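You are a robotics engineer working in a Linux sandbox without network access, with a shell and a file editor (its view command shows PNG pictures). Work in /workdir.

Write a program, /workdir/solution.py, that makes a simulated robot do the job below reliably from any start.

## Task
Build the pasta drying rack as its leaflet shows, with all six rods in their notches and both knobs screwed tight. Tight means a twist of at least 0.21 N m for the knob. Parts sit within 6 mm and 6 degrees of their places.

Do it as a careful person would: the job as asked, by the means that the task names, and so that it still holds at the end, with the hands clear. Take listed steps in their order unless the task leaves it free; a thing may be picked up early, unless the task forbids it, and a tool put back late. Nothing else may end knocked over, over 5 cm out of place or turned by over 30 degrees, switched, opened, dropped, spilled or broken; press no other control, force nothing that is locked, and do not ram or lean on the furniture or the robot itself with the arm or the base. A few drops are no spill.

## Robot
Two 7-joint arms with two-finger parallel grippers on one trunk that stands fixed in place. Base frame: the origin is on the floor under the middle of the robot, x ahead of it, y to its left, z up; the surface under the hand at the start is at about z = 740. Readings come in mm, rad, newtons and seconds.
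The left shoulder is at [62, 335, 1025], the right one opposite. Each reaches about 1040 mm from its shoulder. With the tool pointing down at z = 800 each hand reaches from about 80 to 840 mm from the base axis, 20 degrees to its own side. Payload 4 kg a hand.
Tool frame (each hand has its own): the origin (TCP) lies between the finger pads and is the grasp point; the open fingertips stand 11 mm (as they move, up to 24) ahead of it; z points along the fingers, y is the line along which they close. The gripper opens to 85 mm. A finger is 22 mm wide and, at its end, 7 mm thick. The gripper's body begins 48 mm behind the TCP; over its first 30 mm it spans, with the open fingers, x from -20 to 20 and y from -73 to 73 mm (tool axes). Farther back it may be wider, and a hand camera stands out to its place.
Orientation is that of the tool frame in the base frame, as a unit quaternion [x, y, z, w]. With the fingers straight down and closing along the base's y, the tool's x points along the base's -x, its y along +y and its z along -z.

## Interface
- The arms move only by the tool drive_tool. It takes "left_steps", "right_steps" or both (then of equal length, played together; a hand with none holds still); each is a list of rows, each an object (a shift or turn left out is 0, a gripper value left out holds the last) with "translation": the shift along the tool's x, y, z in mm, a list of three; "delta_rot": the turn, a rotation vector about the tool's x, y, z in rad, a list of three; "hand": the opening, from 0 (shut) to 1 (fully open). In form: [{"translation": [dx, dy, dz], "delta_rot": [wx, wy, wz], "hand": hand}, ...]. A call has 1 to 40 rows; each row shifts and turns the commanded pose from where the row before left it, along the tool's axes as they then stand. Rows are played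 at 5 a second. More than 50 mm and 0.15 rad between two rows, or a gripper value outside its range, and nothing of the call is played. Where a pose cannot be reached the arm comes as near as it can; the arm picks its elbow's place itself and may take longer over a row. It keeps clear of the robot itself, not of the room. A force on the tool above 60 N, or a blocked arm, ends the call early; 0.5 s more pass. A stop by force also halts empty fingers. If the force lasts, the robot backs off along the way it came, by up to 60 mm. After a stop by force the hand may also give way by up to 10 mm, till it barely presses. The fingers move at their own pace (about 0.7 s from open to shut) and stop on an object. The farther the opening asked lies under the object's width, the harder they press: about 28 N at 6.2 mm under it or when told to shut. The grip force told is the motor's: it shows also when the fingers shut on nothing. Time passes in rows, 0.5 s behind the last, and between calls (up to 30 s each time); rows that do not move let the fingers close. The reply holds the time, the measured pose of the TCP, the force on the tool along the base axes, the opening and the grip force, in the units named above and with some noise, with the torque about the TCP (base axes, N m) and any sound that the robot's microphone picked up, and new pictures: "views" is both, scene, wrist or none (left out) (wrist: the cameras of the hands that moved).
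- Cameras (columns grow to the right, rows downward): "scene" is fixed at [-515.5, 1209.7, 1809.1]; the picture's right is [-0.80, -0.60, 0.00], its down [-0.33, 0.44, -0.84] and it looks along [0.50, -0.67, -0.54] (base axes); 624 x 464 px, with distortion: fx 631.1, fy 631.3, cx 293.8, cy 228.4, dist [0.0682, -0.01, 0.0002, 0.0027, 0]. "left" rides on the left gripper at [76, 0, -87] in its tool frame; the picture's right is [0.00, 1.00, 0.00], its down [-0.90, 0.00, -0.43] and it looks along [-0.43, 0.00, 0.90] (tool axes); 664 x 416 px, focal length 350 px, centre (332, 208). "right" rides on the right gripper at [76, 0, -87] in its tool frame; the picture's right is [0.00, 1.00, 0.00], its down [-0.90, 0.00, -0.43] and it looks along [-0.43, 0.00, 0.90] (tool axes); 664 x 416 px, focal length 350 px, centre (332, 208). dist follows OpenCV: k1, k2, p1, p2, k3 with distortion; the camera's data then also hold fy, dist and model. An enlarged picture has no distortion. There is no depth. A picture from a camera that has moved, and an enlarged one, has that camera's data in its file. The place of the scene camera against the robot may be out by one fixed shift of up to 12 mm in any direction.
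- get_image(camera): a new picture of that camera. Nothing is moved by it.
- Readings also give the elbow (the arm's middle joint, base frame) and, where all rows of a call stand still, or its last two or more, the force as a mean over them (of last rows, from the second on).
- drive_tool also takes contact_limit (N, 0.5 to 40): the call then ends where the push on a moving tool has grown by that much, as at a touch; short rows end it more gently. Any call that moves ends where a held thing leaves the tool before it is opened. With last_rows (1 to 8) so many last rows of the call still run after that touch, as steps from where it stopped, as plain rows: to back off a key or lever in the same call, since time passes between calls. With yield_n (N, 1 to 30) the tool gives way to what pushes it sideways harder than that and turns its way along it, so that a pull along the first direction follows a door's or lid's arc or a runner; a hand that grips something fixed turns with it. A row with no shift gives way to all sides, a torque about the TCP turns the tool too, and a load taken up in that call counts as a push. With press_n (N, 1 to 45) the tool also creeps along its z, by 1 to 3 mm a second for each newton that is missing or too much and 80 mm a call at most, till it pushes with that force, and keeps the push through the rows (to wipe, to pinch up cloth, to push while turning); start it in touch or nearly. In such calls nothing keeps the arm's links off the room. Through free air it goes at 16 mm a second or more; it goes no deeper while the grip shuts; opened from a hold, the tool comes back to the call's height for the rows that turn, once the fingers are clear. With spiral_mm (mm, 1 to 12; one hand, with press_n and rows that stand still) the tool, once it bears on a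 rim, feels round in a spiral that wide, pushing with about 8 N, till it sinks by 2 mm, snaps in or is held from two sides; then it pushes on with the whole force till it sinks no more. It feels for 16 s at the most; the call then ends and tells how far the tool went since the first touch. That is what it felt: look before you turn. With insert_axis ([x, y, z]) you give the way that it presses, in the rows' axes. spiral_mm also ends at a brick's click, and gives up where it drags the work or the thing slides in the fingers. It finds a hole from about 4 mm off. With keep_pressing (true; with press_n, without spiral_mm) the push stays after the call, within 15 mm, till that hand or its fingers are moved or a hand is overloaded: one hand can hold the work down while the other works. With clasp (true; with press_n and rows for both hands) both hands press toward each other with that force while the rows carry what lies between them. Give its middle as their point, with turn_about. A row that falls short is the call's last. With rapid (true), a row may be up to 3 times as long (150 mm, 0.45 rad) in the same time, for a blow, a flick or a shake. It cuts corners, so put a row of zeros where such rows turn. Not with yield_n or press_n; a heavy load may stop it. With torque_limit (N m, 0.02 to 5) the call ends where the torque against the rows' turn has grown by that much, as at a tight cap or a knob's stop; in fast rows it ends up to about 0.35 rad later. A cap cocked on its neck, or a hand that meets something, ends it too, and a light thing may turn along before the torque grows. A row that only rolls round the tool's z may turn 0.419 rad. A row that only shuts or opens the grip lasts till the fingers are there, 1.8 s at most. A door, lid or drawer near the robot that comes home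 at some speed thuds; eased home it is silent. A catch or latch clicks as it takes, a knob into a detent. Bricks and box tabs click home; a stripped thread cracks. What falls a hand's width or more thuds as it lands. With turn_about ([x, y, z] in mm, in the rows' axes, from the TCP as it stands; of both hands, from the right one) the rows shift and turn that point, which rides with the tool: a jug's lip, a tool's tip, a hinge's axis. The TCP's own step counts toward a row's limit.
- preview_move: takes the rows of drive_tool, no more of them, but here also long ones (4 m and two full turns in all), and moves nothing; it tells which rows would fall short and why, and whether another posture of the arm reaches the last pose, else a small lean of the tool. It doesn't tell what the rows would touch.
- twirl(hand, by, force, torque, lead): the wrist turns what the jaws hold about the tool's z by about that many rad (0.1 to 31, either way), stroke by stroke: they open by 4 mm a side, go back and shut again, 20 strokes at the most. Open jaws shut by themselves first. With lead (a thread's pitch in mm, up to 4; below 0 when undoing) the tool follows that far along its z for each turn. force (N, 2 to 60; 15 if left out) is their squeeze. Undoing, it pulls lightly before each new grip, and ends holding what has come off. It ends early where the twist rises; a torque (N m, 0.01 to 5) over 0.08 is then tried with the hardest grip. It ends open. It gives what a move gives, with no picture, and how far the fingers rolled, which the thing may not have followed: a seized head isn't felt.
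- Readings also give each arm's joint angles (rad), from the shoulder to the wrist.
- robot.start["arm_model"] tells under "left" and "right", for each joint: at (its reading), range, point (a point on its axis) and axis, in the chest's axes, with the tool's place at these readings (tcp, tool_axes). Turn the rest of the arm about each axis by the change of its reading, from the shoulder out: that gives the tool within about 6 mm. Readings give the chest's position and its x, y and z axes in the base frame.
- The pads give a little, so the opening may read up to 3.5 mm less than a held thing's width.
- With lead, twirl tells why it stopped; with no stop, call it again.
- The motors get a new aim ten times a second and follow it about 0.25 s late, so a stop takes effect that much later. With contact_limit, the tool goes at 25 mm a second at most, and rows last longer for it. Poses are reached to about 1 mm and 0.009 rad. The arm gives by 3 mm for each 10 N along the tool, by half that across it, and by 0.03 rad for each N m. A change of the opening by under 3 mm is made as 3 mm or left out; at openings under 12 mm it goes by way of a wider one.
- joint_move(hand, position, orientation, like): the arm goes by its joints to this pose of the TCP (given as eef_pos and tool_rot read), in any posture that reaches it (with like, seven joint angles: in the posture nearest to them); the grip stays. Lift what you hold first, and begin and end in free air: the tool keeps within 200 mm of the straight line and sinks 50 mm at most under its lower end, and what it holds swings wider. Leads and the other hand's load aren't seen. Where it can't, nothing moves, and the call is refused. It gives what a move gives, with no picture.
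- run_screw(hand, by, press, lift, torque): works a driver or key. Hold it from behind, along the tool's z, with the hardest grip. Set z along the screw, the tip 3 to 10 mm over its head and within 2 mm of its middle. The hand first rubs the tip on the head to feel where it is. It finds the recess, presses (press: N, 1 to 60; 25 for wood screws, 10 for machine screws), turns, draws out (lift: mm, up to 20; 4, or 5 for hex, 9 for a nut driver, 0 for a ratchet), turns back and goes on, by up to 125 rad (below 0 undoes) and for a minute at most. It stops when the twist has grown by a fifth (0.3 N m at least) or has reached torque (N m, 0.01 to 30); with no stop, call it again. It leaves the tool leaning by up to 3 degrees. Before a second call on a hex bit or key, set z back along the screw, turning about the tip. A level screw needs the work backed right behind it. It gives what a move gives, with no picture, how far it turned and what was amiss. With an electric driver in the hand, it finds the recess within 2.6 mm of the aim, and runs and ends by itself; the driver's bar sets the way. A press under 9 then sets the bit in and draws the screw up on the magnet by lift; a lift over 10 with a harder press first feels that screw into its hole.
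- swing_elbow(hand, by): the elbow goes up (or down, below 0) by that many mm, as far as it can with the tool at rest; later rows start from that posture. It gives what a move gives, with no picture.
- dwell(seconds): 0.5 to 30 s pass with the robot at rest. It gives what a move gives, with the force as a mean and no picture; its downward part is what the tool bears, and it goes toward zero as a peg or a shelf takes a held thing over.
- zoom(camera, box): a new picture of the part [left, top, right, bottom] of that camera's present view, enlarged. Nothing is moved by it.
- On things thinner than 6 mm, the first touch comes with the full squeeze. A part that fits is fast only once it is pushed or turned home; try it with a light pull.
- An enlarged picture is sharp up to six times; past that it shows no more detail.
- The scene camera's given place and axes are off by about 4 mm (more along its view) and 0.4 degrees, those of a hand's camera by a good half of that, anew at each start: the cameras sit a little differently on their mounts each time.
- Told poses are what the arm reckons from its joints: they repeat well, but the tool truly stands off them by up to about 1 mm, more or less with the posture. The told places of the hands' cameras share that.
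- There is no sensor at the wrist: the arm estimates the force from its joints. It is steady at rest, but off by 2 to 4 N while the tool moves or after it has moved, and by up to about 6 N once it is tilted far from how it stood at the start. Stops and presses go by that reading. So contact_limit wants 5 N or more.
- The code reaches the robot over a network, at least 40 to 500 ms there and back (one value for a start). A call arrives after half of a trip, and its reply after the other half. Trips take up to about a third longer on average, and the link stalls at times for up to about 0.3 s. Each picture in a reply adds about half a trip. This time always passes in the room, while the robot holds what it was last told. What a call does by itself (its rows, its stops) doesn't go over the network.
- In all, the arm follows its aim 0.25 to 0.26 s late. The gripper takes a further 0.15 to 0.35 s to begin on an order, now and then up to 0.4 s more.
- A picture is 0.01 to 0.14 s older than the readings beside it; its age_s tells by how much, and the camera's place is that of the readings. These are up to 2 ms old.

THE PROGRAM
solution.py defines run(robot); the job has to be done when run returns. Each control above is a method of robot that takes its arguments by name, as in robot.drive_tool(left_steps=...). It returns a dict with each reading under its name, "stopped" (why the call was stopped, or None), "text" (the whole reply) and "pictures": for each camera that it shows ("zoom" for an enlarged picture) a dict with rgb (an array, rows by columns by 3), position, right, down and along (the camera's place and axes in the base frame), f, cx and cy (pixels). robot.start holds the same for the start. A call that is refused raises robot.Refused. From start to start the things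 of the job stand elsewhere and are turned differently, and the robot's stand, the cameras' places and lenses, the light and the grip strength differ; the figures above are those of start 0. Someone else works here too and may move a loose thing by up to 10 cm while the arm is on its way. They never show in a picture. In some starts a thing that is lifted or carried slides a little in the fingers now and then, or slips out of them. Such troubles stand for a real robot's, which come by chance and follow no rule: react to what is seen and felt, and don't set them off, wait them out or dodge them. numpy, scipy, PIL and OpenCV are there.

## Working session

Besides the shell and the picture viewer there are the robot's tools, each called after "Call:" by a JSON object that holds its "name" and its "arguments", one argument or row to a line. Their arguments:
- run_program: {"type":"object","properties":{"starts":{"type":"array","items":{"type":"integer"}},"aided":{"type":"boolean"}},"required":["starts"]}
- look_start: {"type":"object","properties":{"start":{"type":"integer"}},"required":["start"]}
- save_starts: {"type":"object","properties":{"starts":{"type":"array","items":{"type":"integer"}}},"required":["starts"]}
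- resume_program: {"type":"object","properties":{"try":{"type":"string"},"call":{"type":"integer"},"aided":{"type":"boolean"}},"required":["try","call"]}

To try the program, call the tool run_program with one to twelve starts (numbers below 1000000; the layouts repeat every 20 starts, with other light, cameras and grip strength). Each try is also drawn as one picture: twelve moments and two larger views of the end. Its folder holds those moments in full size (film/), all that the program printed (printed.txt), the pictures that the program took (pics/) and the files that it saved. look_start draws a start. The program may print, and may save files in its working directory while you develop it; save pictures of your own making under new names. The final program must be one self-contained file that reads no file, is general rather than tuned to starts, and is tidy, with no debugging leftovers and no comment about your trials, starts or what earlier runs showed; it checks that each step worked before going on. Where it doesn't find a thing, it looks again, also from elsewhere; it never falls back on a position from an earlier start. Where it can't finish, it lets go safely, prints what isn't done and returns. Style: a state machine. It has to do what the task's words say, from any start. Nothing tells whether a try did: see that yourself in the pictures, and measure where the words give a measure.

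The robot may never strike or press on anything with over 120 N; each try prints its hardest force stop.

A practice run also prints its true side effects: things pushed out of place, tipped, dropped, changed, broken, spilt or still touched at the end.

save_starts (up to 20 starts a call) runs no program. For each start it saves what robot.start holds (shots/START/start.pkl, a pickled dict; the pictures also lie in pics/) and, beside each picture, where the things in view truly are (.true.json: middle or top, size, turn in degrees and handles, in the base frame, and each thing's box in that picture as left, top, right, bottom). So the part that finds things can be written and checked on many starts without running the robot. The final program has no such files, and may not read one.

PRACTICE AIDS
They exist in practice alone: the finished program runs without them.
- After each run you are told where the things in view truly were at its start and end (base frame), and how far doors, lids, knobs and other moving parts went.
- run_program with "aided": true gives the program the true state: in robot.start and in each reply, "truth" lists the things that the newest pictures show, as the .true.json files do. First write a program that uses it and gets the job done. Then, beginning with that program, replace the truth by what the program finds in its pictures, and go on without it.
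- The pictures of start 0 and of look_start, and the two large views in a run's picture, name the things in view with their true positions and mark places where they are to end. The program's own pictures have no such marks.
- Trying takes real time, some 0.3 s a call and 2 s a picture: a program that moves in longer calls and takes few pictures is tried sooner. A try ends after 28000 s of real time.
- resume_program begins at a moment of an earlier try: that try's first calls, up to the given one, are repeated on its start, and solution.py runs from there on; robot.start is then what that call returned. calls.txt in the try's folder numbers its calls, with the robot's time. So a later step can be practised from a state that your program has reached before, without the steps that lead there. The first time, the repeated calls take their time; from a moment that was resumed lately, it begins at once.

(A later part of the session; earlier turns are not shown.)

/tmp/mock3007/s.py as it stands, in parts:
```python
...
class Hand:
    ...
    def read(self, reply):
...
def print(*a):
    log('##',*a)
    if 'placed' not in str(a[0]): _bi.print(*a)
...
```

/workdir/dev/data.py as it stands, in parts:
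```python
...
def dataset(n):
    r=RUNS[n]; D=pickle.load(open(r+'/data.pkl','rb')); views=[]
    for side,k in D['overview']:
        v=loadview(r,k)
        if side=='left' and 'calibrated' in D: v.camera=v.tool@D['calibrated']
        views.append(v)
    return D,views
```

```bash
cd /workdir; cat dev/p6_find.py; echo -------; cat /tmp/p6_old.py | sed -n '/^class Finder/,$p'
```

```text
# ----------------------------------------------------------------------------
# Finding things on the table
# ----------------------------------------------------------------------------

def ramp(values, low, high):
    return np.clip((values - low) / (high - low), 0, 1)


class Plane:
    """Pictures laid flat on a level plane: for each cell its edge, how light it is and what colour it has."""

    CELL = 2.0
    XS, YS = np.arange(150, 860, CELL), np.arange(-520, 800, CELL)

    def __init__(self, views, z, screens=()):
        points = np.stack(np.broadcast_arrays(self.XS, self.YS[:, None], z), -1)
        layers = sum(self.lay_flat(view, points, screens) for view in views)
        layers /= np.maximum(layers[..., :1], 1)
        left, top, width, height = cv2.boundingRect((layers[..., 0] > 0).astype(np.uint8))
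        self.layers = layers[top:top + height + 1, left:left + width + 1]
        self.corner = np.array([self.XS[left], self.YS[top]])
        self.z = z

    @staticmethod
    def lay_flat(view, points, screens):
        coarse = points[1::3, 1::3]
        seen = view.sees(coarse.reshape(-1, 3), screens).reshape(coarse.shape[:2]).astype(np.uint8)
        seen = cv2.resize(cv2.erode(seen, np.ones((2, 2))), points.shape[1::-1], interpolation=cv2.INTER_NEAREST) > 0
        colour = np.log(view.sample(view.smooth, np.clip(view.project(points)[0], -9, 9999)) - 12)
        gx, gy = (cv2.Sobel(colour, -1, *order) / 8 for order in ((1, 0), (0, 1)))
        power = (gx ** 2 + gy ** 2).sum(-1) + 0.07 ** 2
        warmth, light = colour[..., 0] - colour[..., 2], colour[..., 1]
        if seen.any():
            warmth, light = warmth - np.percentile(warmth[seen], 80), light - np.median(light[seen])
        layers = [seen, (gx ** 2 - gy ** 2).sum(-1) / power, 2 * (gx * gy).sum(-1) / power,
                  ramp(warmth, -0.42, -0.25), ramp(-warmth, 0.48, 0.62) * ramp(light, -0.9, -0.5), light]
        return np.stack(layers, -1).astype(np.float32) * seen[..., None]

    def sweep(self, yaws, scores, count, apart):
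        """The best (score, pose) of some score maps over all places and yaws, lying well apart."""
        found = []
        for yaw in yaws:
            rot = turn("z", -yaw)[:2, :2]
            corners = np.array([(0, 0), (1, 0), (0, 1), (1, 1)]) * self.layers.shape[1::-1] @ rot.T
            size = np.ceil(np.ptp(corners, axis=0)).astype(int)
            layers = [cv2.warpAffine(self.layers[..., k:k + 3], np.c_[rot, -corners.min(0)], size) for k in (0, 3)]
            score = scores(Layers(*cv2.split(layers[0]), *cv2.split(layers[1]), yaw))
            rows, columns = np.nonzero((score >= cv2.dilate(score, np.ones((7, 25)))) & (score > 0.1))
            for k in np.argsort(-score[rows, columns])[:count]:
                x, y = self.corner + self.CELL * ((columns[k], rows[k]) + corners.min(0)) @ rot
                found.append((score[rows[k], columns[k]], shift(x, y, self.z) @ turn("z", yaw)))
        return distinct(found, apart)[:count]


def distinct(found, apart):
    """The best of scored poses, leaving out those within apart = (along, across, degrees) of a better one."""
    kept = []
    for score, pose in sorted(found, key=lambda each: -each[0]):
        offsets = [inv(other) @ pose for _, other in kept]
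        if not any((np.abs([*each[:2, 3], np.degrees(np.arctan(each[1, 0] / (each[0, 0] + 1e-9)))]) <= apart).all() for each in offsets):
            kept.append((score, pose))
    return kept


class Layers:
    """A plane's maps, turned so that a yaw runs along their rows. What no picture shows counts as undecided."""

    def __init__(self, seen, cos, sin, wood, blue, light, yaw):
        edge = cos * np.float32(np.cos(np.radians(2 * yaw))) + sin * np.float32(np.sin(np.radians(2 * yaw)))
        unseen = 1 - seen
        self.along = cv2.dilate(np.maximum(-edge, 0), np.ones((2, 1))) + 0.25 * unseen
        self.across = cv2.dilate(np.maximum(edge, 0), np.ones((1, 2))) + 0.25 * unseen
        self.seen, self.wood, self.blue, self.light = seen, wood + 0.5 * unseen, blue + 0.3 * unseen, light

    @staticmethod
    def mean(layer, length, width, *offsets):
        """The mean over a rectangle round each cell, or one map for each offset (mm) of the rectangle."""
        mean = cv2.blur(layer, [2 * int(side / Plane.CELL / 2) + 1 for side in (length, width)])
        return [cv2.warpAffine(mean, np.array([(1, 0, -x / Plane.CELL), (0, 1, -y / Plane.CELL)]), mean.shape[::-1])
                for x, y in offsets] or mean

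    def outline(self, length, width, slack=0):
        """How well the sides and ends of a rectangle show."""
        sides = self.mean(self.along, 0.85 * length, 0, (0, width / 2), (0, -width / 2))
        across = cv2.dilate(self.across, np.ones((1, int(2 * slack / Plane.CELL) + 1)))
        ends = self.mean(across, 0, 0.8 * width, (length / 2, 0), (-length / 2, 0))
        return np.sqrt(np.abs(sides[0] * sides[1])) * (0.4 + 0.3 * (ends[0] + ends[1]))

    def base(self):
        return self.outline(280, 170, 2) * self.mean(self.wood, 270, 160)

    def board(self):
        return self.outline(330, 260, 2) * ramp(self.mean(self.blue, 320, 250), 0.05, 0.35)

    def bar(self):
        return np.max([self.outline(222, width, 8) * self.mean(self.wood, 200, width - 5) ** 2
                       for width in (12, 19, 26, 34)], 0)

    def leaflet(self):
        """Its lower edge runs across the rows, with the table before it and at both ends."""
        front, sheet = self.mean(self.wood, 12, 400, (-9, 0), (9, 0))
        ends = self.mean(self.wood, 12, 30, (9, 228), (9, -228))
        table = self.mean(self.wood, 40, 60, (-25, 0))[0]
        return np.maximum(front - sheet, 0) * (1 + ends[0] + ends[1]) / 3 * table * (1 - self.mean(self.blue, 40, 400, (25, 0))[0])

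    def knob(self):
        inside = self.mean(self.light, 22, 22)
        darker = np.tanh(3 * (self.mean(self.light, 6, 6, *circle(25, 12)) - inside)).mean(0)
        table = ramp(self.mean(self.wood + self.blue, 80, 80), 0.2, 0.55)
        return darker * table * (1 - self.mean(self.wood, 18, 18)) * self.mean(self.seen, 24, 24) ** 2


def best_fit(views, shape, guesses, mm, degrees, screens):
    """The best of the fits from these guesses, (place, turn); mm and degrees are deviations in the place's axes."""
    fits = []
    for place, rot in guesses:
        own = np.abs(rot[:3, :3].T)
        deviation = spread(np.sqrt(own ** 2 @ np.square(mm)), np.sqrt(own ** 2 @ np.square(degrees)))
        fits.append(Fit(views, shape, place @ rot, deviation, screens))
    return max(fits, key=lambda fit: fit.support * min(fit.length / shape.extent.max() / 4, 1))


def find_boards(views):
    boards = [best_fit(views, BOARD, [(pose, LEVEL)], (4, 4, 1.5), (0.2, 0.2, 1.5), ())
              for _, pose in Plane(views, TRAY_Z).sweep(np.arange(-21, 22, 1.5), Layers.board, 2, (250, 200, 90))]
    poses = sorted((fit.pose for fit in boards if fit.support > 0.45), key=lambda pose: pose[1, 3])
    return [Tray(pose, fence) for pose, fence in zip(poses, (CRADLES, RIM))]


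def find_leaflet(views):
    found = Plane(views, TABLE_Z).sweep(np.arange(-36, 37, 1.5), Layers.leaflet, 6, (60, 300, 90))
    return next((pose @ turn("z", -90) @ turn("x", -29) for _, pose in found if pose[0, 3] > 520), None)


def find_base(views, screens):
    found = Plane(views, TABLE_Z + 18, screens).sweep(np.arange(0, 180, 1.5), Layers.base, 3, (40, 40, 15))
    fits = [best_fit(views, BASE, [(pose @ shift(z=36), LEVEL)], (4, 4, 1.5), (0.2, 0.2, 1.5), screens) for _, pose in found]
    return max(fits, key=lambda fit: fit.support, default=None)


def bar_places(views, screens):
    """Where some bar seems to lie, likeliest first: its top's middle, x along it."""
    found = []
    for view in views:
        found += Plane([view], TRAY_Z + 19, screens).sweep(range(0, 180, 2), Layers.bar, 16, (70, 12, 12))
    return [pose for _, pose in distinct(found, (25, 10, 6))]


def lying(kind):
    """A bar's ways to lie with its top in the origin and its length along x."""
    long = np.argmax(kind.shape.extent)
    turns = [turn("z", flip - heading(rest[:3, long])) @ shift(z=-2 * rest[2, 3]) @ rest
             for rest in kind.rests for flip in (0, 180)]
    return turns[:1] if kind in (RODS, KEEPERS) else turns
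-------
class Finder:
    """Looks over the table and tells the workplace what lies where."""

    TARGETS = {"right": [(450, -280), (450, -90)], "left": [(620, 130), (430, 120), (410, 350), (410, 560)]}

    def __init__(self, place):
        self.place = place
        self.calibrated = False

    def overview(self):
        place, views = self.place, []
        for hand in reversed(place.hands):
            hand.grip(85)
            for x, y in self.TARGETS[hand.side]:
                options = place.vantages(hand, (x, y, TRAY_Z), 450, (165, 180, 195), (0, 10, 20), (180,))
                if options:
                    place.travel(hand, *options[0][1:])
                    views.append((hand, hand.look()))
        return views

    def calibrate(self, hand):
        place, views = self.place, []
        hand.grip(85)
        for yaw, reach, bearings in ((0, 300, (180,)), (90, 240, (90, 135)), (180, 300, (180, 0)), (270, 240, (270, 225))):
            options = place.vantages(hand, place.base[:3, 3] - 15 * UP, reach, (yaw - 20, yaw, yaw + 20), (15, 30),
                                     bearings)
            options = options or place.vantages(hand, place.base[:3, 3] - 15 * UP, reach + 40, (yaw - 20, yaw, yaw + 20),
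                                                (20, 40), (heading(hand.arm.shoulder - place.base[:3, 3]),))
            if options:
                place.travel(hand, *options[0][1:])
                views.append(hand.look())
        place.base = calibrate(hand, views, BASE, place.base, spread((5, 5, 1), (0.15, 0.15, 3)))

    def close_views(self, points, reach):
        """Three enlarged pictures of the points from well different sides, by the hand that gets there best."""
        place, middle = self.place, points.mean(0)
        hand = place.hands[int(middle[1] < -100)]
        options = place.vantages(hand, middle, reach, range(60, 301, 40), (15, 35), range(0, 360, 45))
        views = []
        for _ in range(3):
            sights = [view.camera[:3, 3] - middle for view in views]
            options = [(cost, tool, joints) for cost, tool, joints in options
                       if all(angle(sight, (tool @ hand.mount)[:3, 3] - middle) > 32 for sight in sights)
                       and not any(hidden(shape, pose, (tool @ hand.mount)[:3, 3], middle[None] + 15 * UP)[0]
                                   for shape, pose in place.bodies()[:1] + [part.body for part in place.built])]
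            if options:
                place.travel(hand, *min(options, key=lambda each: each[0] + np.abs(each[2] - hand.joints).max())[1:])
                views.append(hand.look(points))
        return views
```

```bash
cd /workdir; cat dev/p7_job.py; cat dev/build.sh dev/resume.sh dev/devhooks.py dev/jobhooks.py
```

```text
# ----------------------------------------------------------------------------
# The job
# ----------------------------------------------------------------------------

TOUCH = 8.0
THREAD_PITCH = 1.0
TIGHT = 0.30
PECKS = [(0, 0), (0.8, 0), (-0.8, 0), (0, 0.7), (0, -0.7), (1.6, 0), (-1.6, 0), *rectangle(1.8, 1.6)]


class State(enum.Enum):
    SURVEY = enum.auto()
    CHOOSE = enum.auto()
    PICK = enum.auto()
    LAY_DOWN = enum.auto()
    ALIGN = enum.auto()
    INSERT = enum.auto()
    SCREW = enum.auto()
    CHECK = enum.auto()
    RECOVER = enum.auto()
    FINISH = enum.auto()
    END = enum.auto()


class Job:
    """The state machine that builds the rack."""

    def __init__(self, robot):
        self.robot = robot
        self.place = Workplace(robot)
        self.finder = Finder(self.place)
        self.plan = None
        self.troubles = 0

    def run(self, state=State.SURVEY):
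        while state is not State.END:
            try:
                state = getattr(self, state.name.lower())()
            except (Trouble, self.robot.Refused) as trouble:
                print(f"{state.name}: {trouble}")
                self.troubles += 1
                state = State.RECOVER if self.troubles < 1 else State.END

    # Looking

    def look_twice(self, hand, points):
        """Pictures of the points from here and from a little to the side, where the hand then stays."""
        views = [hand.look(points)]
        for side in (65, -65, 35, -35):
            aside = shift(z=15) @ hand.tool @ shift(y=side)
            if self.place.within_reach(hand, aside):
                hand.drive(aside)
                return views + [hand.look(points)]
        return views

    def measure_load(self, hand, views, mm, degrees):
        """Find the part in the hand. The pads fix it across; along them it may slide and swing."""
        load = hand.load
        across = np.abs(load.pose[1, :3]) > 0.8
        deviation = spread(np.where(across, 0.7, mm), np.where(across, degrees, 0.5))
        if load.kind is KNOBS:
            deviation = spread(mm / 2, (degrees, degrees, 2 * degrees))
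        fit = Fit([view.in_tool_frame() for view in views], load.kind.shape, load.pose, deviation)
        if fit.support < 0.55:
            raise Trouble(f"the {load.kind.name} can't be made out in the hand")
        load.pose = fit.pose

    def supports(self, slot):
        """The parts that a slot's part is to sit on, the one that shows best first."""
        filled = {(each.kind, each.end): each.part for each in self.place.slots}
        if slot.kind is RODS:
            return [filled[ARMS, 0], filled[ARMS, 1]]
        kinds = {POSTS: (), ARMS: (POSTS,), KEEPERS: (ARMS, POSTS), KNOBS: (KEEPERS, POSTS)}[slot.kind]
        return [filled[kind, slot.end] for kind in kinds]

    def measure_supports(self, slot, views, mm):
        """Bring the rack's model into line with what these views show of a slot's supports."""
        place, parts = self.place, self.supports(slot)
        if not parts:
            fit = Fit(views, BASE, place.base, spread((mm, mm, 0.5), (0.1, 0.1, mm / 3)), place.bodies()[1:])
            if fit.support < 0.55:
                raise Lost("the base is not where it was")
            place.move_rack(fit.pose @ inv(place.base))
        for order, part in enumerate(parts):
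            deviation = spread((mm, mm, 0.7), (0.3, 0.3, 0.8)) if order == 0 else spread((1, 1, 0.4), (0.2, 0.2, 0.8))
            fit = Fit(views, part.kind.shape, part.pose, deviation, place.bodies(part))
            if order == 0 and fit.support < 0.5:
                raise Lost(f"a {part.kind.name} of the rack is not where it was")
            if order == 0:
                top = apply(inv(part.pose), (place.base @ slot.pose)[:3, 3]) * (part.kind is POSTS)
                place.move_rack(shift(*(apply(fit.pose, top) - apply(part.pose, top))))
            if fit.support >= 0.5:
                part.pose = fit.pose

    def seat(self, slot, like):
        """Where the slot's part is to sit on its supports as they stand: the twin pose nearest to like."""
        pose, parts = self.place.base @ slot.pose, self.supports(slot)
        if slot.kind is RODS:
            y = slot.pose[1, 3]
            near, far = apply(parts[0].pose, (-5, y, 5)), apply(parts[1].pose, (-5, -y, 5))
            skew = heading(far - near) - heading(pose[:3, 2])
            pose = shift(*(near + far) / 2) @ turn("z", skew) @ frame(pose[:3, :3])
        elif parts:
            pose[:3, 3] = apply(parts[-1].pose, (0, 0, 97)) + (slot.pose[2, 3] - 173) * UP
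        return min((pose @ twin for twin in slot.kind.twins), key=lambda each: gap(each, like)[1])

    # States

    def survey(self):
        self.finder.survey()
        return State.CHOOSE

    def choose(self):
        place = self.place
        empty = [slot for slot in place.slots if not slot.part]
        if not empty:
            return State.FINISH
        slots = [slot for slot in empty if slot.step == empty[0].step]
        kind = slots[0].kind
        parts = [part for part in place.loose if part.kind is kind]
        if not parts:
            raise Lost(f"no loose {kind.name} is in sight")
        for part in parts:
            part.normalise()
        self.plan = place.direct_plan(parts, slots)
        for part in parts:
            self.plan = self.plan or place.regrasp_plan(part, slots)
        if not self.plan:
            raise Trouble(f"no {kind.name} can be gripped so that it reaches its place")
        return State.PICK

    def pick(self):
        place, part, pick = self.place, self.plan.part, self.plan.pick
        hand, grasp = pick.hand, pick.grasp
        hand.grip(grasp.opening)
        door = shift(*pick.door) @ part.pose @ grasp.tool
        place.travel(hand, door, pick.joints)
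        views = self.look_twice(hand, part.corners)
        fit = Fit(views, part.kind.shape, part.pose, spread(3.0, 1.5), place.bodies(part))
        if fit.support < 0.55:
            raise Lost(f"the {part.kind.name} is not where it was")
        part.pose = fit.pose
        part.normalise()

        tool = part.pose @ grasp.tool
        hand.drive(shift(*pick.door) @ tool)
        hand.descend(shift(*pick.door * 0.4) @ tool, [(0, 0, fingertip(grasp.opening))], unit(pick.door), 0.7)
        hand.drive(tool, 5, contact_limit=TOUCH)
        hand.rest()
        if gap(hand.tool, tool)[0] > 3.5:
            part.failed += ((hand, grasp),)
            raise Lost(f"the fingers met something on their way to the {part.kind.name}")
        hand.grip(0)
        hand.rest()
        if abs(hand.width - grasp.width) > 4:
            part.failed += ((hand, grasp),)
            raise Lost(f"the fingers missed the {part.kind.name}")

        place.loose.remove(part)
        hand.load, hand.load_width = Part(part.kind, inv(hand.tool) @ part.pose), hand.width
        hand.load.pose[1, 3] = 0.0
        hand.nudge(LIFT * UP, 15)
        self.measure_load(hand, [hand.look()], 3.0, 3.0)
        return State.ALIGN if self.plan.slot else State.LAY_DOWN

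    def lay_down(self):
        put = self.plan.put
        hand = put.hand
        tool = put.pose @ inv(hand.load.pose)
        self.place.travel(hand, shift(z=LIFT) @ tool, put.joints)
        self.measure_load(hand, [hand.look()], 3.0, 3.0)
        tool = put.pose @ inv(hand.load.pose)
        hand.drive(shift(z=14) @ tool)
        hand.drive(shift(z=-4) @ tool, 2, contact_limit=TOUCH - 2)
        part = self.let_go(put)
        self.place.loose.append(part)
        return State.CHOOSE

    def let_go(self, access):
        """Ease off, open and leave; gives the part as it was left."""
        hand = access.hand
        hand.rest()
        if hand.force[2] > 4:
            hand.nudge(0.3 * (hand.force[2] - 2) * UP)
        part = Part(hand.load.kind, hand.tool @ hand.load.pose)
        hand.load = None
        hand.grip(access.grasp.opening)
        hand.nudge(access.door, 15)
        return part

    def align(self):
        slot, put = self.plan.slot, self.plan.put
        hand, kind = put.hand, slot.kind
        seat = self.seat(slot, put.pose)
        self.place.travel(hand, shift(z=kind.hover) @ seat @ inv(hand.load.pose), put.joints)
        views = []
        for x, y, up in kind.sights:
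            tool = shift(z=kind.hover + up) @ seat @ inv(hand.load.pose)
            tool = shift(*(x * unit(tool[:3, 0] * (1, 1, 0)) + y * tool[:3, 1])) @ tool
            if not self.place.within_reach(hand, tool, 1.0):
                tool = shift(z=kind.hover) @ seat @ inv(hand.load.pose) @ shift(y=np.sign(y) * 30)
            hand.drive(tool)
            views.append(hand.look())
            self.measure_load(hand, views[-1:], *((4.0, 4.0) if len(views) == 1 else (1.0, 1.0)))
            self.measure_supports(slot, views, 3.0 if len(views) == 1 else 1.0)
            seat = self.seat(slot, seat)
        hand.drive(shift(z=kind.hover + kind.sights[-1][2]) @ seat @ inv(hand.load.pose))
        return State.SCREW if kind is KNOBS else State.INSERT

    def insert(self):
        slot, put = self.plan.slot, self.plan.put
        hand, kind = put.hand, slot.kind
        seat = self.seat(slot, put.pose)
        for x, y in PECKS:
            tool = seat @ inv(hand.load.pose)
            tool = shift(*x * np.cross(tool[:3, 1], UP) + y * tool[:3, 1]) @ tool
            start = shift(z=kind.entry + 3) @ tool
            hand.descend(start, apply(hand.load.pose, kind.nose))
            hand.drive(shift(z=-2) @ tool, 2.5, contact_limit=TOUCH)
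            hand.rest()
            if hand.tool[2, 3] - tool[2, 3] < min(kind.entry - 2.5, 6):
                slot.part = self.let_go(put)
                return State.CHECK
            hand.nudge((start[2, 3] - hand.tool[2, 3]) * UP, 8)
        raise Trouble(f"the {kind.name} doesn't go in")

    def screw(self):
        slot, put = self.plan.slot, self.plan.put
        hand = put.hand
        seat = self.seat(slot, put.pose)
        tool = seat @ inv(hand.load.pose)
        start = shift(z=KNOBS.entry + 3) @ tool
        hand.descend(start, apply(hand.load.pose, KNOBS.nose))
        hand.drive(tool, 1.0, contact_limit=TOUCH - 2)
        hand.rest()
        print("knob over seat", hand.tool[2, 3] - tool[2, 3], hand.force)
        hand.look()
        load, hand.load = hand.load, None
        for _ in range(8):
            reply = self.robot.twirl(hand=hand.side, by=9.42, force=15, torque=TIGHT, lead=THREAD_PITCH)
            log(reply["text"], [k for k in reply])
            hand.read(reply)
            print("knob over seat", hand.tool[2, 3] - tool[2, 3], hand.force, hand.stopped)
            Fit([hand.look()], KNOB, hand.tool @ load.pose, spread((1, 1, 3), (2, 2, 20)))
            if reply["stopped"]:
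                break
        hand.load = load
        slot.part = self.let_go(put)
        return State.CHECK

    def check(self):
        place, slot = self.place, self.plan.slot
        hand, part = self.plan.put.hand, slot.part
        views = self.look_twice(hand, part.corners)
        fit = Fit(views, part.kind.shape, part.pose, spread(2.0, 1.2), place.bodies(part))
        self.measure_supports(slot, views, 1.5)
        part.pose = fit.pose
        part.normalise()
        mm, degrees = gap(self.seat(slot, part.pose), part.pose)
        print(f"{part.kind.name} placed: {mm:.1f} mm and {degrees:.1f} degrees off its seat")
        return State.CHOOSE

    def finish(self):
        for hand in self.place.hands:
            self.place.park(hand)
        return State.END


def run(robot):
    Job(robot).run()
#!/bin/bash
# build.sh [exp file]: dev build with hooks; no argument: dev build of the job; "final": clean build
cd /workdir
if [ "$1" = final ]; then cat dev/p[0-9]_*.py > solution.py
elif [ -n "$1" ]; then cat dev/p[0-4]_*.py dev/devhooks.py $1 > solution.py
else cat dev/p[0-9]_*.py dev/devhooks.py dev/jobhooks.py > solution.py; fi
python3 -m py_compile solution.py
#!/bin/bash
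# resume.sh state.pkl : dev build that resumes from a saved state
cd /workdir; dev/build.sh; b=$(basename $1 .pkl); n=$((10#${b:1:4})); echo "RESUME=($n,'${b:6}','$(base64 -w0 $1)')" >> solution.py; [ -n "$2" ] && cat $2 >> solution.py; python3 -m py_compile solution.py


import pickle as _pk, time as _tm, os as _os, builtins as _bi
_log=open('log.txt','w',buffering=1); _n=[0]; _clock=[0]; VERBOSE=[True]; _fits=open('fits.pkl','wb')
def log(*a):
    _bi.print('%6.1f'%_clock[0],*a,file=_log)
def print(*a):
    log('##',*a)
    if 'placed' not in str(a[0]): _bi.print(*a)
def show(T):
    return '%s %s'%(np.round(T[:3,3],1).tolist(),np.round(Rotation.from_matrix(T[:3,:3]).as_euler('ZYX',degrees=True),1).tolist())
def sh6(six): return '['+' '.join('%.2f'%x for x in six*[1,1,1,57.3,57.3,57.3])+']'
np.set_printoptions(precision=2,suppress=True,linewidth=200)
import warnings; warnings.filterwarnings('ignore','Gimbal')
_look=Hand.look
def _look2(self,*a,**k):
    v=_look(self,*a,**k); _n[0]+=1; v.n=_n[0]
    _pk.dump(dict(png=cv2.imencode('.png',v.rgb)[1],f=v.focal,c=v.centre,camera=v.camera,tool=v.tool,width=v.width,side=self.side,
                  load=self.load and (self.load.kind.name,self.load.pose)),open('v%03d.pkl'%v.n,'wb'))
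    return v
Hand.look=_look2
_fit=Fit.__init__
def _fit2(self,views,shape,guess,deviation,screens=(),*a,**k):
    _fit(self,views,shape,guess,deviation,screens,*a,**k)
    if VERBOSE[0]:
        ns=[getattr(v,'n',0) for v in views]; held=bool(views) and views[0].tool is LEVEL
        log('   fit',shape.name+'*'*held,ns,show(self.pose),'d',sh6(untwist(inv(guess)@self.pose)),'sup %.2f len %d'%(self.support,self.length))
        _pk.dump((ns,shape.name,guess,deviation,self.pose,[(s.name,p) for s,p in screens],self.support,held),_fits); _fits.flush()
Fit.__init__=_fit2
_cal=calibrate
def calibrate(hand,*a):
    VERBOSE[0]=False; m=hand.mount; p=_cal(hand,*a); VERBOSE[0]=True
    log('calibrated',hand.side,len(a[0]),sh6(untwist(inv(m)@hand.mount)),show(p)); return p
_read=Hand.read
def _read2(self,reply):
    self.reply=reply; _clock[0]=reply['clock']
    if reply['stopped']: log('   STOP',self.side,reply['stopped'][:150])
    extra=[l for l in reply['text'].split('\n') if l.strip() and not l.startswith(('left_','right_','clock','chest','left joints','right joints'))]
    if extra and not reply['stopped']: log('   >>',self.side,' | '.join(extra)[:300])
    _read(self,reply)
Hand.read=_read2
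_jump=Hand.jump
def _jump2(self,goal,joints):
    t=_clock[0]; _jump(self,goal,joints)
    log('  jump',self.side,show(goal),'dq %.2f'%np.abs(self.joints-joints).max(),'dt %.1f'%(_clock[0]-t))
Hand.jump=_jump2
_drive=Hand.drive
def _drive2(self,goal,pace=30.0,opening=None,**o):
    _drive(self,goal,pace,opening,**o)
    if o: log('  guarded',self.side,'left',(self.tool[:3,3]-goal[:3,3]).round(1),'F',self.force)
Hand.drive=_drive2
_descend=Hand.descend
def _descend2(self,goal,points,*a,**k):
    t=_clock[0]; _descend(self,goal,points,*a,**k)
    log('  descended',(apply(self.tool,points)-apply(goal,points)).round(2).tolist(),'dt %.1f'%(_clock[0]-t))
Hand.descend=_descend2
_rest=Hand.rest
def _rest2(self):
    T=self.tool; s=self.still; _rest(self)
    if not s and gap(T,self.tool)[0]>0.15: log('  creep',sh6(untwist(inv(T)@self.tool)))
Hand.rest=_rest2


_calls=[0]
class _Spy:
    def __init__(self,robot): self._r=robot; self.truth=list(robot.start.get('truth',[]))
    def __getattr__(self,name):
        f=getattr(self._r,name)
        if name in('start','Refused'): return f
        def g(**k):
            _calls[0]+=1; r=f(**k)
            if r.get('truth'):
                for t in r['truth']:
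                    self.truth=[o for o in self.truth if not(o['name']==t['name'] and norm(np.subtract(o['centre'],t['centre']))<8)]+[t]
            return r
        return g
def _state(job):
    P=job.place; keep=[(h.robot,) for h in P.hands]
    import io
    class Pk(_pk.Pickler):
        def persistent_id(s,o):
            if o is job.robot: return ('robot',)
            if isinstance(o,Kind): return ('kind',KINDS.index(o))
            if isinstance(o,Grasp): return ('grasp',)+[(i,k.grasps.index(o)) for i,k in enumerate(KINDS) if o in k.grasps][0]
            if isinstance(o,View): return ('none',)
            if isinstance(o,Shape) and o in _SH.values(): return ('shape',[k for k in _SH if _SH[k] is o][0])
            if isinstance(o,type) and o.__name__ in _CL: return ('class',o.__name__)
    b=io.BytesIO(); Pk(b).dump(job); return b.getvalue()
_SH={k:v for k,v in globals().items() if isinstance(v,Shape)}
_CL={c.__name__:c for c in (Shape,Job,Workplace,Finder,Hand,Kinematics,Part,Slot,Tray,Plan,Access)}
def _restore(data,robot):
    import io
    class Up(_pk.Unpickler):
        def persistent_load(s,p):
            return {'robot':lambda:robot,'kind':lambda:KINDS[p[1]],'grasp':lambda:KINDS[p[1]].grasps[p[2]],'none':lambda:None,'shape':lambda:_SH[p[1]],'class':lambda:_CL[p[1]]}[p[0]]()
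    return Up(io.BytesIO(data)).load()
def _wrap(name):
    f=getattr(Job,name)
    def g(self):
        p=self.plan
        log('STATE',name,'call',_calls[0],*([p.part.kind.name,p.pick.hand.side,'tilt %d/%d'%tuple(angle((a.pose@a.pose[:0].sum() if 0 else a.pose@a.grasp.tool)[:3,2],-UP) for a in(p.pick,p.put)),show(p.part.pose),'->',show(p.put.pose)] if name=='pick' else []))
        for h in self.place.hands: h.reply=None
        open('s%04d_%s.pkl'%(_calls[0],name),'wb').write(_state(self))
        return f(self)
    setattr(Job,name,g)
for _s in State:
    if hasattr(Job,_s.name.lower()): _wrap(_s.name.lower())
def _truth_trays(T,W):
    out=[Tray(shift(*t['centre'][:2],750)@turn('z',t['yaw']+90),CRADLES if 'rod' in t['name'] else RIM) for t in T if 'board' in t['name']]
    if not any(t.fence is RIM for t in out):
        p=min([p for p in W.loose if p.kind is POSTS],key=lambda p:p.pose[1,3]).pose
        out.append(Tray(shift(*p[:2,3],750)@turn('z',heading(p[:3,2]))@shift(-27,100),RIM))
    if not any(t.fence is CRADLES for t in out):
        p=max([p for p in W.loose if p.kind is KEEPERS],key=lambda p:p.pose[0,3]).pose
        out.append(Tray(shift(*p[:2,3],750)@turn('z',heading(p[:3,0]*np.sign(p[0,0])))@shift(-133.3,0),CRADLES))
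    return out
def _truth_survey(self):
    W=self.place; views=self.overview(); T=W.robot.truth; W.loose=[]
    _pk.dump(T,open('truth.pkl','wb'))
    for t in T:
        c=shift(*t['centre'])@turn('z',t['yaw']); n=t['name']
        if n=='rack base': W.base=shift(*t['centre'][:2],794)@turn('z',t['yaw'])
        elif 'leaflet' in n: W.leaflet=shift(*t['centre'][:2],740)@turn('z',t['yaw'])@shift(0,-96,0)@turn('x',-29)
        elif n=='post': W.loose.append(Part(POSTS,c@turn('x',90)))
        elif n=='notched arm': W.loose.append(Part(ARMS,c))
        elif n=='rod': W.loose.append(Part(RODS,c@turn('z',90)@turn('x',90)))
        elif n=='keeper strip': W.loose.append(Part(KEEPERS,c))
        elif n=='knob': W.loose.append(Part(KNOBS,c))
    W.trays=_truth_trays(T,W)
    if SURVEY_ONLY: self.calibrate(W.hands[0]); self.calibrate(W.hands[1]); raise SystemExit
    for h in W.hands: self.calibrate(h)
SURVEY_ONLY=False; RESUME=None; PRE=None
if not hasattr(Finder,'survey'): Finder.survey=_truth_survey
def run(robot):
    spy=_Spy(robot)
    if RESUME:
        import base64
        job=_restore(base64.b64decode(RESUME[2]),spy); _calls[0]=RESUME[0]
        r=spy.dwell(seconds=0.5)
        for h in job.place.hands: h.read(r)
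        if PRE: PRE(job)
        log('resumed'); job.run(State[RESUME[1].upper()])
    else:
        try: Job(spy).run()
        except SystemExit: pass
```

```bash
cd /workdir; cat dev/t10.py dev/data.py dev/dbg.py dev/collect.py dev/mock.py; ls runs | tail -40
```

```text
exec(open('dev/data.py').read())
def err(pose,t,dyaw=0,mod=180): return '%.0f,%.0f,%.1f'%(*(pose[:2,3]-t['centre'][:2]),(heading(pose[:3,0])-t['yaw']-dyaw+mod/2)%mod-mod/2)
for n in (list(map(int,sys.argv[1:])) or RUNS):
    D,V=dataset(n); T={t['name']:t for t in D['truth']}; t0=time.time(); out=[n]
    B=find_boards(V); out+=['boards']+[err(b.pose,T[k],90) if k in T else '?' for b,k in zip(B,('rod board','post board'))]
    L=find_leaflet(V); out+=['leaf',err(L@turn('x',29)@shift(0,96,0),T['pasta rack leaflet']) if 'pasta rack leaflet' in T and L is not None else None]
    f=find_base(V,[(LEAFLET,L)]); out+=['base',err(f.pose,T['rack base']),'%.2f'%f.support,'%.1fs'%(time.time()-t0)]
    scr=[(LEAFLET,L),(BASE,f.pose)]
    K=Plane(V,760,scr).sweep([0],Layers.knob,4,(25,25,90))
    out+=['knobs']+['%.2f(%.0f)'%(s,min(norm(p[:2,3]-t['centre'][:2]) for t in D['truth'] if t['name']=='knob')) for s,p in K]
    print(*out,flush=True)
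import glob,time
for f in sorted(glob.glob('dev/p[1-6]_*.py'))+['dev/dbg.py']: exec(open(f).read())
sys.path.insert(0,'dev'); from mont import mont
RUNS={int(r.split('start')[1]):r for r in sorted(glob.glob('runs/01[56]_*'))}
def dataset(n):
    r=RUNS[n]; D=pickle.load(open(r+'/data.pkl','rb')); views=[]
    for side,k in D['overview']:
        v=loadview(r,k)
        if side=='left' and 'calibrated' in D: v.camera=v.tool@D['calibrated']
        views.append(v)
    return D,views
import pickle,sys,glob,json
def overlay(view,items,out=None,scale=1,screens=(),gamma=0.75):
    im=cv2.resize(view.rgb[:,:,::-1],None,fx=scale,fy=scale,interpolation=cv2.INTER_CUBIC)
    im=(255*(im/255.)**gamma).astype(np.uint8)
    for k,(shape,pose) in enumerate(items):
        l,_,_=edge_points(shape,apply(inv(pose),view.camera[:3,3]),max(1.0,5*np.median(view.project(pose[None,:3,3])[1])/view.focal/scale))
        P=apply(pose,l); P=P[view.sees(P,list(items)+list(screens))]
        for u in view.project(P)[0]*scale-0.5:
            cv2.circle(im,(int(u[0]*16),int(u[1]*16)),8,[(0,255,0),(255,255,0),(255,0,255),(0,255,255)][k%4],-1,cv2.LINE_AA,4)
    if out: cv2.imwrite(out,im)
    return im
def told_camera(p):
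    u,_,vt=np.linalg.svd(np.c_[p['right'],p['down'],p['along']]); return frame(u@vt,p['position'])
def show(T):
    return '%s %s'%(np.round(T[:3,3],2).tolist(),np.round(Rotation.from_matrix(T[:3,:3]).as_euler('ZYX',degrees=True),2).tolist())
np.set_printoptions(precision=2,suppress=True,linewidth=200)
def loadview(run,n):
    d=pickle.load(open(f'{run}/v{n:03d}.pkl','rb'))
    v=View(dict(rgb=cv2.imdecode(d['png'],1),f=d['f'],cx=d['c'][0],cy=d['c'][1]),d['camera'],d['tool'],d['width']); v.n=n
    return v
def loadfits(run):
    out=[]
    with open(run+'/fits.pkl','rb') as f:
        while True:
            try: out.append(pickle.load(f))
            except EOFError: return out
SH={s.name:s for s in list(globals().values()) if isinstance(s,Shape)}
def ortho(view,z,origin,size,res=1.0):
    """picture of plane z; origin pose (x up, y left), size (nx, ny) mm centred"""
    xs=(size[0]/2-(np.arange(int(size[0]/res))+.5)*res); ys=(size[1]/2-(np.arange(int(size[1]/res))+.5)*res)
    P=apply(origin,np.stack(np.broadcast_arrays(xs[:,None],ys[None],0),-1).reshape(-1,3)); P[:,2]=z
    px=view.project(P)[0].reshape(len(xs),len(ys),2)
    im=cv2.remap(view.rgb[:,:,::-1].copy(),(px-0.5).astype(np.float32),None,cv2.INTER_CUBIC)
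    return (255*(im/255.)**0.7).astype(np.uint8)
def _collect(self):
    W=self.place; views=self.overview(); T=W.robot.truth; W.loose=[]
    for t in T:
        if t['name']=='rack base': W.base=shift(*t['centre'][:2],794)@turn('z',t['yaw'])
        elif 'leaflet' in t['name']: W.leaflet=shift(*t['centre'][:2],740)@turn('z',t['yaw'])@shift(0,-96,0)@turn('x',-29)
    out=dict(truth=T,overview=[(h.side,v.n) for h,v in views],mounts={h.side:h.mount for h in W.hands},knobs=[])
    odd=[t for t in T if t['name']=='knob' and t['tilt']>3]
    if odd and CLOSE:
        self.calibrate(W.hands[0]); out['calibrated']=W.hands[0].mount
        for t in [t for t in T if t['name']=='knob']:
            vs=self.close_views(np.array(t['centre'])+20*np.r_[np.eye(3),-np.eye(3)],220)
            out['knobs'].append((t,[v.n for v in vs]))
    _pk.dump(out,open('data.pkl','wb'))
    raise SystemExit
Finder.survey=_collect; CLOSE=True
# offline kinematic dry run: mock.py starts...
import sys,os,pickle,glob,time,numpy as np
sys.path.insert(0,'/workdir/dev'); from lay import things
src=''.join(open(f).read() for f in sorted(glob.glob('/workdir/dev/p[0-9]_*.py'))+['/workdir/dev/devhooks.py','/workdir/dev/jobhooks.py'])
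d=f'/tmp/mock{os.getpid()}'; os.makedirs(d,exist_ok=True); os.chdir(d); open('s.py','w').write(src)
exec(compile(src,d+'/s.py','exec'))
class Fit:
    def __init__(s,views,shape,guess,dev,screens=()): s.pose=guess; s.support=1; s.length=500; s.information=np.eye(6)
calibrate=lambda h,v,s,p,d:p
Finder.survey=_truth_survey
if hasattr(Finder,'inspect'): Finder.inspect=lambda s,p,*a: None
_JOB=[None]; _ji=Job.__init__
def _ji2(s,r): _ji(s,r); _JOB[0]=s
Job.__init__=_ji2
class Mock:
    class Refused(Exception): pass
    def __init__(s,n):
        s.start=pickle.load(open(f'/workdir/shots/{n}/start.pkl','rb')); s.start['truth']=things(n); s.t=0; s.calls=0; s.pics=0
        chest=frame(np.array(s.start['chest axes']).T,s.start['chest position'])
        s.k={h:Kinematics(s.start['arm_model'][h],chest) for h in('left','right')}
        s.q={h:np.array(s.start[h+'_joint angles']) for h in s.k}; s.T={h:s.k[h].forward(s.q[h])[2] for h in s.k}; s.w={h:85 for h in s.k}
    def reply(s,**k):
        s.calls+=1; s.t+=0.3; r=dict(stopped=None,text='',clock=s.t,pictures={}); r.update(k)
        for h in s.k: r.update({h+'_tool_rot':Rotation.from_matrix(s.T[h][:3,:3]).as_quat(),h+'_eef_pos':s.T[h][:3,3],h+'_joint angles':s.q[h],h+'_grip_width':s.w[h],h+'_finger_force':0,h+'_contact_force':[0,0,0],h+'_torque':[0,0,0]})
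        return r
    def dwell(s,seconds): s.t+=seconds; return s.reply()
    def joint_move(s,hand,position,orientation,like):
        s.t+=np.abs(s.q[hand]-like).max()/0.33+0.5; s.q[hand]=np.array(like); s.T[hand]=frame(Rotation.from_quat(orientation).as_matrix(),position); return s.reply()
    def drive_tool(s,left_steps=None,right_steps=None,**o):
        h='left' if left_steps else 'right'; rows=left_steps or right_steps; s.t+=0.5+0.2*len(rows)
        for r in rows:
            assert norm(r.get('translation',[0,0,0]))<=50
            s.T[h]=s.T[h]@twist(np.r_[r.get('translation',[0,0,0]),r.get('delta_rot',[0,0,0])])
            if 'hand' in r: s.w[h]=r['hand']*85 or _JOB[0].plan.pick.grasp.width
            q,_,c=s.k[h].solve(s.T[h]); ch=np.where(np.isfinite(c),np.abs(q-s.q[h]).max(1),np.inf)
            if 'translation' not in r: pass
            elif ch.min()>0.6: _bi.print('  !! drive out of reach',h,show(s.T[h]),sys._getframe(5).f_code.co_name,sys._getframe(6).f_code.co_name)
            else: s.q[h]=q[np.argmin(ch)]
        return s.reply()
    def twirl(s,hand,by,**k): s.t+=30; s.w[hand]=38; return s.reply(stopped='tight')
    def get_image(s,camera): s.pics+=1; return s.reply(pictures=s.start['pictures'])
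    def zoom(s,camera,box): s.pics+=1; return s.reply(pictures={'zoom':s.start['pictures'][camera]})
_pk.dump=lambda *a:None; _state=lambda j:b''
if os.environ.get('PATCH'): exec(open('/workdir/'+os.environ['PATCH']).read())
for n in map(int,sys.argv[1:]):
    m=Mock(n); t=time.time(); run(m); _bi.print(n,'sim %.0f s, calls %d, pics %d, real %.0f s, built %d'%(m.t,m.calls,m.pics,time.time()-t,len(_JOB[0].place.built)),d,flush=True)
002_start8
003_start1
004_start1
005_start7
006_start7
007_start4
007_start7
008_start7
009_start15
010_start15
011_start15
012_start15
013_start15
014_start15
015_start20
015_start21
015_start23
015_start24
016_start22
016_start25
016_start26
016_start27
016_start28
016_start29
016_start30
016_start31
016_start32
016_start33
016_start34
016_start36
```

View /workdir/start0/pics/000_scene.png

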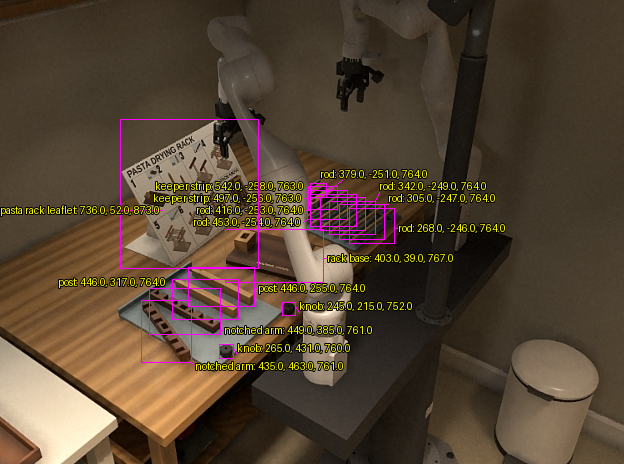

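```bash
cd /workdir; export OMP_NUM_THREADS=1; cat dev/ov.py dev/mont.py dev/lay.py; cat > /tmp/a.py <<'E'
exec(open('dev/data.py').read())
D,V=dataset(25)
ims=[(255*(v.rgb[:,:,::-1]/255.)**0.75).astype(np.uint8) for v in V]
while len(ims)%2: ims.append(ims[0]*0)
cv2.imwrite('dev/m1.png',np.vstack([np.hstack(ims[i:i+2]) for i in range(0,len(ims),2)]))
for t in D['truth']: print(t['name'],np.round(t['centre']),round(t['yaw']),t.get('tilt'),t.get('size'))
E
python3 /tmp/a.py
```

```text
# usage: ov.py run cols scale n1 n2 ...  -> dev/m1.png with the fits drawn
import glob
for f in sorted(glob.glob('dev/p[1-6]_*.py'))+['dev/dbg.py']: exec(open(f).read())
sys.path.insert(0,'dev'); from mont import mont
run=sys.argv[1]; run=run if '/' in run else glob.glob('runs/'+run+'*')[0]
F=loadfits(run); ims=[]; ns=[int(a) for a in sys.argv[4:]]
for n in ns:
    v=loadview(run,n); items=[(SH[f[1]],v.tool@f[4] if f[7] else f[4]) for f in F if n in f[0] and f[1] in SH][-4:]
    ims.append(overlay(v,items,scale=float(sys.argv[3])))
mont(ims,'dev/m1.png',int(sys.argv[2]),1,ns)
import cv2,sys,numpy as np
def mont(files,out,cols,scale=1.0,labels=None):
    ims=[cv2.imread(f) if isinstance(f,str) else f for f in files]
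    ims=[cv2.resize(i,None,fx=scale,fy=scale,interpolation=cv2.INTER_AREA if scale<1 else cv2.INTER_CUBIC) for i in ims]
    H=max(i.shape[0] for i in ims);W=max(i.shape[1] for i in ims)
    rows=(len(ims)+cols-1)//cols
    M=np.zeros((rows*H,cols*W,3),np.uint8)
    for k,i in enumerate(ims):
        M[k//cols*H:k//cols*H+i.shape[0],k%cols*W:k%cols*W+i.shape[1]]=i
        if labels: cv2.putText(M,str(labels[k]),(k%cols*W+3,k//cols*H+15),0,0.5,(0,255,255),1)
    cv2.imwrite(out,M)
if __name__=='__main__':
    mont(sys.argv[4:],sys.argv[1],int(sys.argv[2]),float(sys.argv[3]),[f.split('/')[-1][:-4] for f in sys.argv[4:]])
import json,glob,numpy as np,cv2
def things(n):
    out=[]
    for f in glob.glob(f'/workdir/shots/{n}/pics/*.true.json'):
        for t in json.load(open(f))['things']:
            if not any(o['name']==t['name'] and o['centre']==t['centre'] for o in out): out.append(t)
    return out
if __name__=='__main__':
    ims=[]
    for n in range(20):
        T=things(n); s=0.33
        im=np.full((int(700*s),int(1150*s),3),255,np.uint8)
        P=lambda x,y:(int((720-y)*s*16),int((880-x)*s*16))
        cv2.line(im,P(220,720),P(220,-430),(200,200,200),1,cv2.LINE_AA,4)
        for t in T:
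            a,b,c=t['size']
            if t['name']=='post': b=c
            R=np.radians(t['yaw']); ux=np.array([np.cos(R),np.sin(R)]); uy=np.array([-ux[1],ux[0]])
            pts=[np.array(t['centre'][:2])+i*a/2*ux+j*b/2*uy for i,j in((1,1),(1,-1),(-1,-1),(-1,1))]
            col={'post':(0,140,200),'notched arm':(0,0,160),'knob':(0,0,0),'rod':(0,160,0),'keeper strip':(160,0,160)}.get(t['name'],(160,100,0))
            cv2.polylines(im,[np.array([P(*p) for p in pts])],True,col,1,cv2.LINE_AA,4)
            if t['name'] in('knob','notched arm') and t['tilt']: cv2.putText(im,str(t['tilt']),tuple(v//16+6 for v in P(*t['centre'][:2])),0,0.35,(255,0,0),1)
        cv2.putText(im,f'{n} ({len(T)})',(3,14),0,0.5,(0,0,255),1); cv2.rectangle(im,(0,0),(im.shape[1]-1,im.shape[0]-1),(0,0,0))
        ims.append(im)
        print(n,[(t['name'][:4],[int(v) for v in t['centre']],int(t['yaw']),t['tilt']) for t in T if t['name'] in('knob','notched arm')])
    cv2.imwrite('/workdir/dev/m1.png',np.vstack([np.hstack(ims[i:i+4]) for i in range(0,20,4)]))
pasta rack leaflet [787. 122. 873.] -76 0 [420.0, 193.0, 265.0]
rod board [ 453. -165.  753.] -88 0 [260.0, 330.0, 26.0]
rack base [445. 125. 767.] -163 0 [280.0, 170.0, 54.0]
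post [496. 305. 764.] 90 90 [18.0, 28.0, 224.0]
notched arm [499. 435. 761.] -90 0 [26.0, 224.0, 22.0]
keeper strip [ 541. -162.  763.] -178 0 [26.0, 224.0, 10.0]
post [496. 367. 764.] 90 90 [18.0, 28.0, 224.0]
notched arm [545. 523. 761.] -68 0 [26.0, 224.0, 22.0]
keeper strip [ 586. -160.  763.] -178 0 [26.0, 224.0, 10.0]
rod [ 312. -171.  764.] -88 11 [236.0, 12.0, 12.0]
rod [ 349. -170.  764.] -88 11 [236.0, 12.0, 12.0]
rod [ 386. -168.  764.] -88 11 [236.0, 12.0, 12.0]
rod [ 423. -167.  764.] -88 11 [236.0, 12.0, 12.0]
rod [ 460. -165.  764.] -88 11 [236.0, 12.0, 12.0]
rod [ 497. -164.  764.] -88 11 [236.0, 12.0, 12.0]
knob [285. 299. 755.] -84 90 [32.0, 32.0, 20.0]
knob [366. 522. 760.] -76 0 [32.0, 32.0, 20.0]
post board [469. 405. 753.] -90 0 [260.0, 330.0, 26.0]
```

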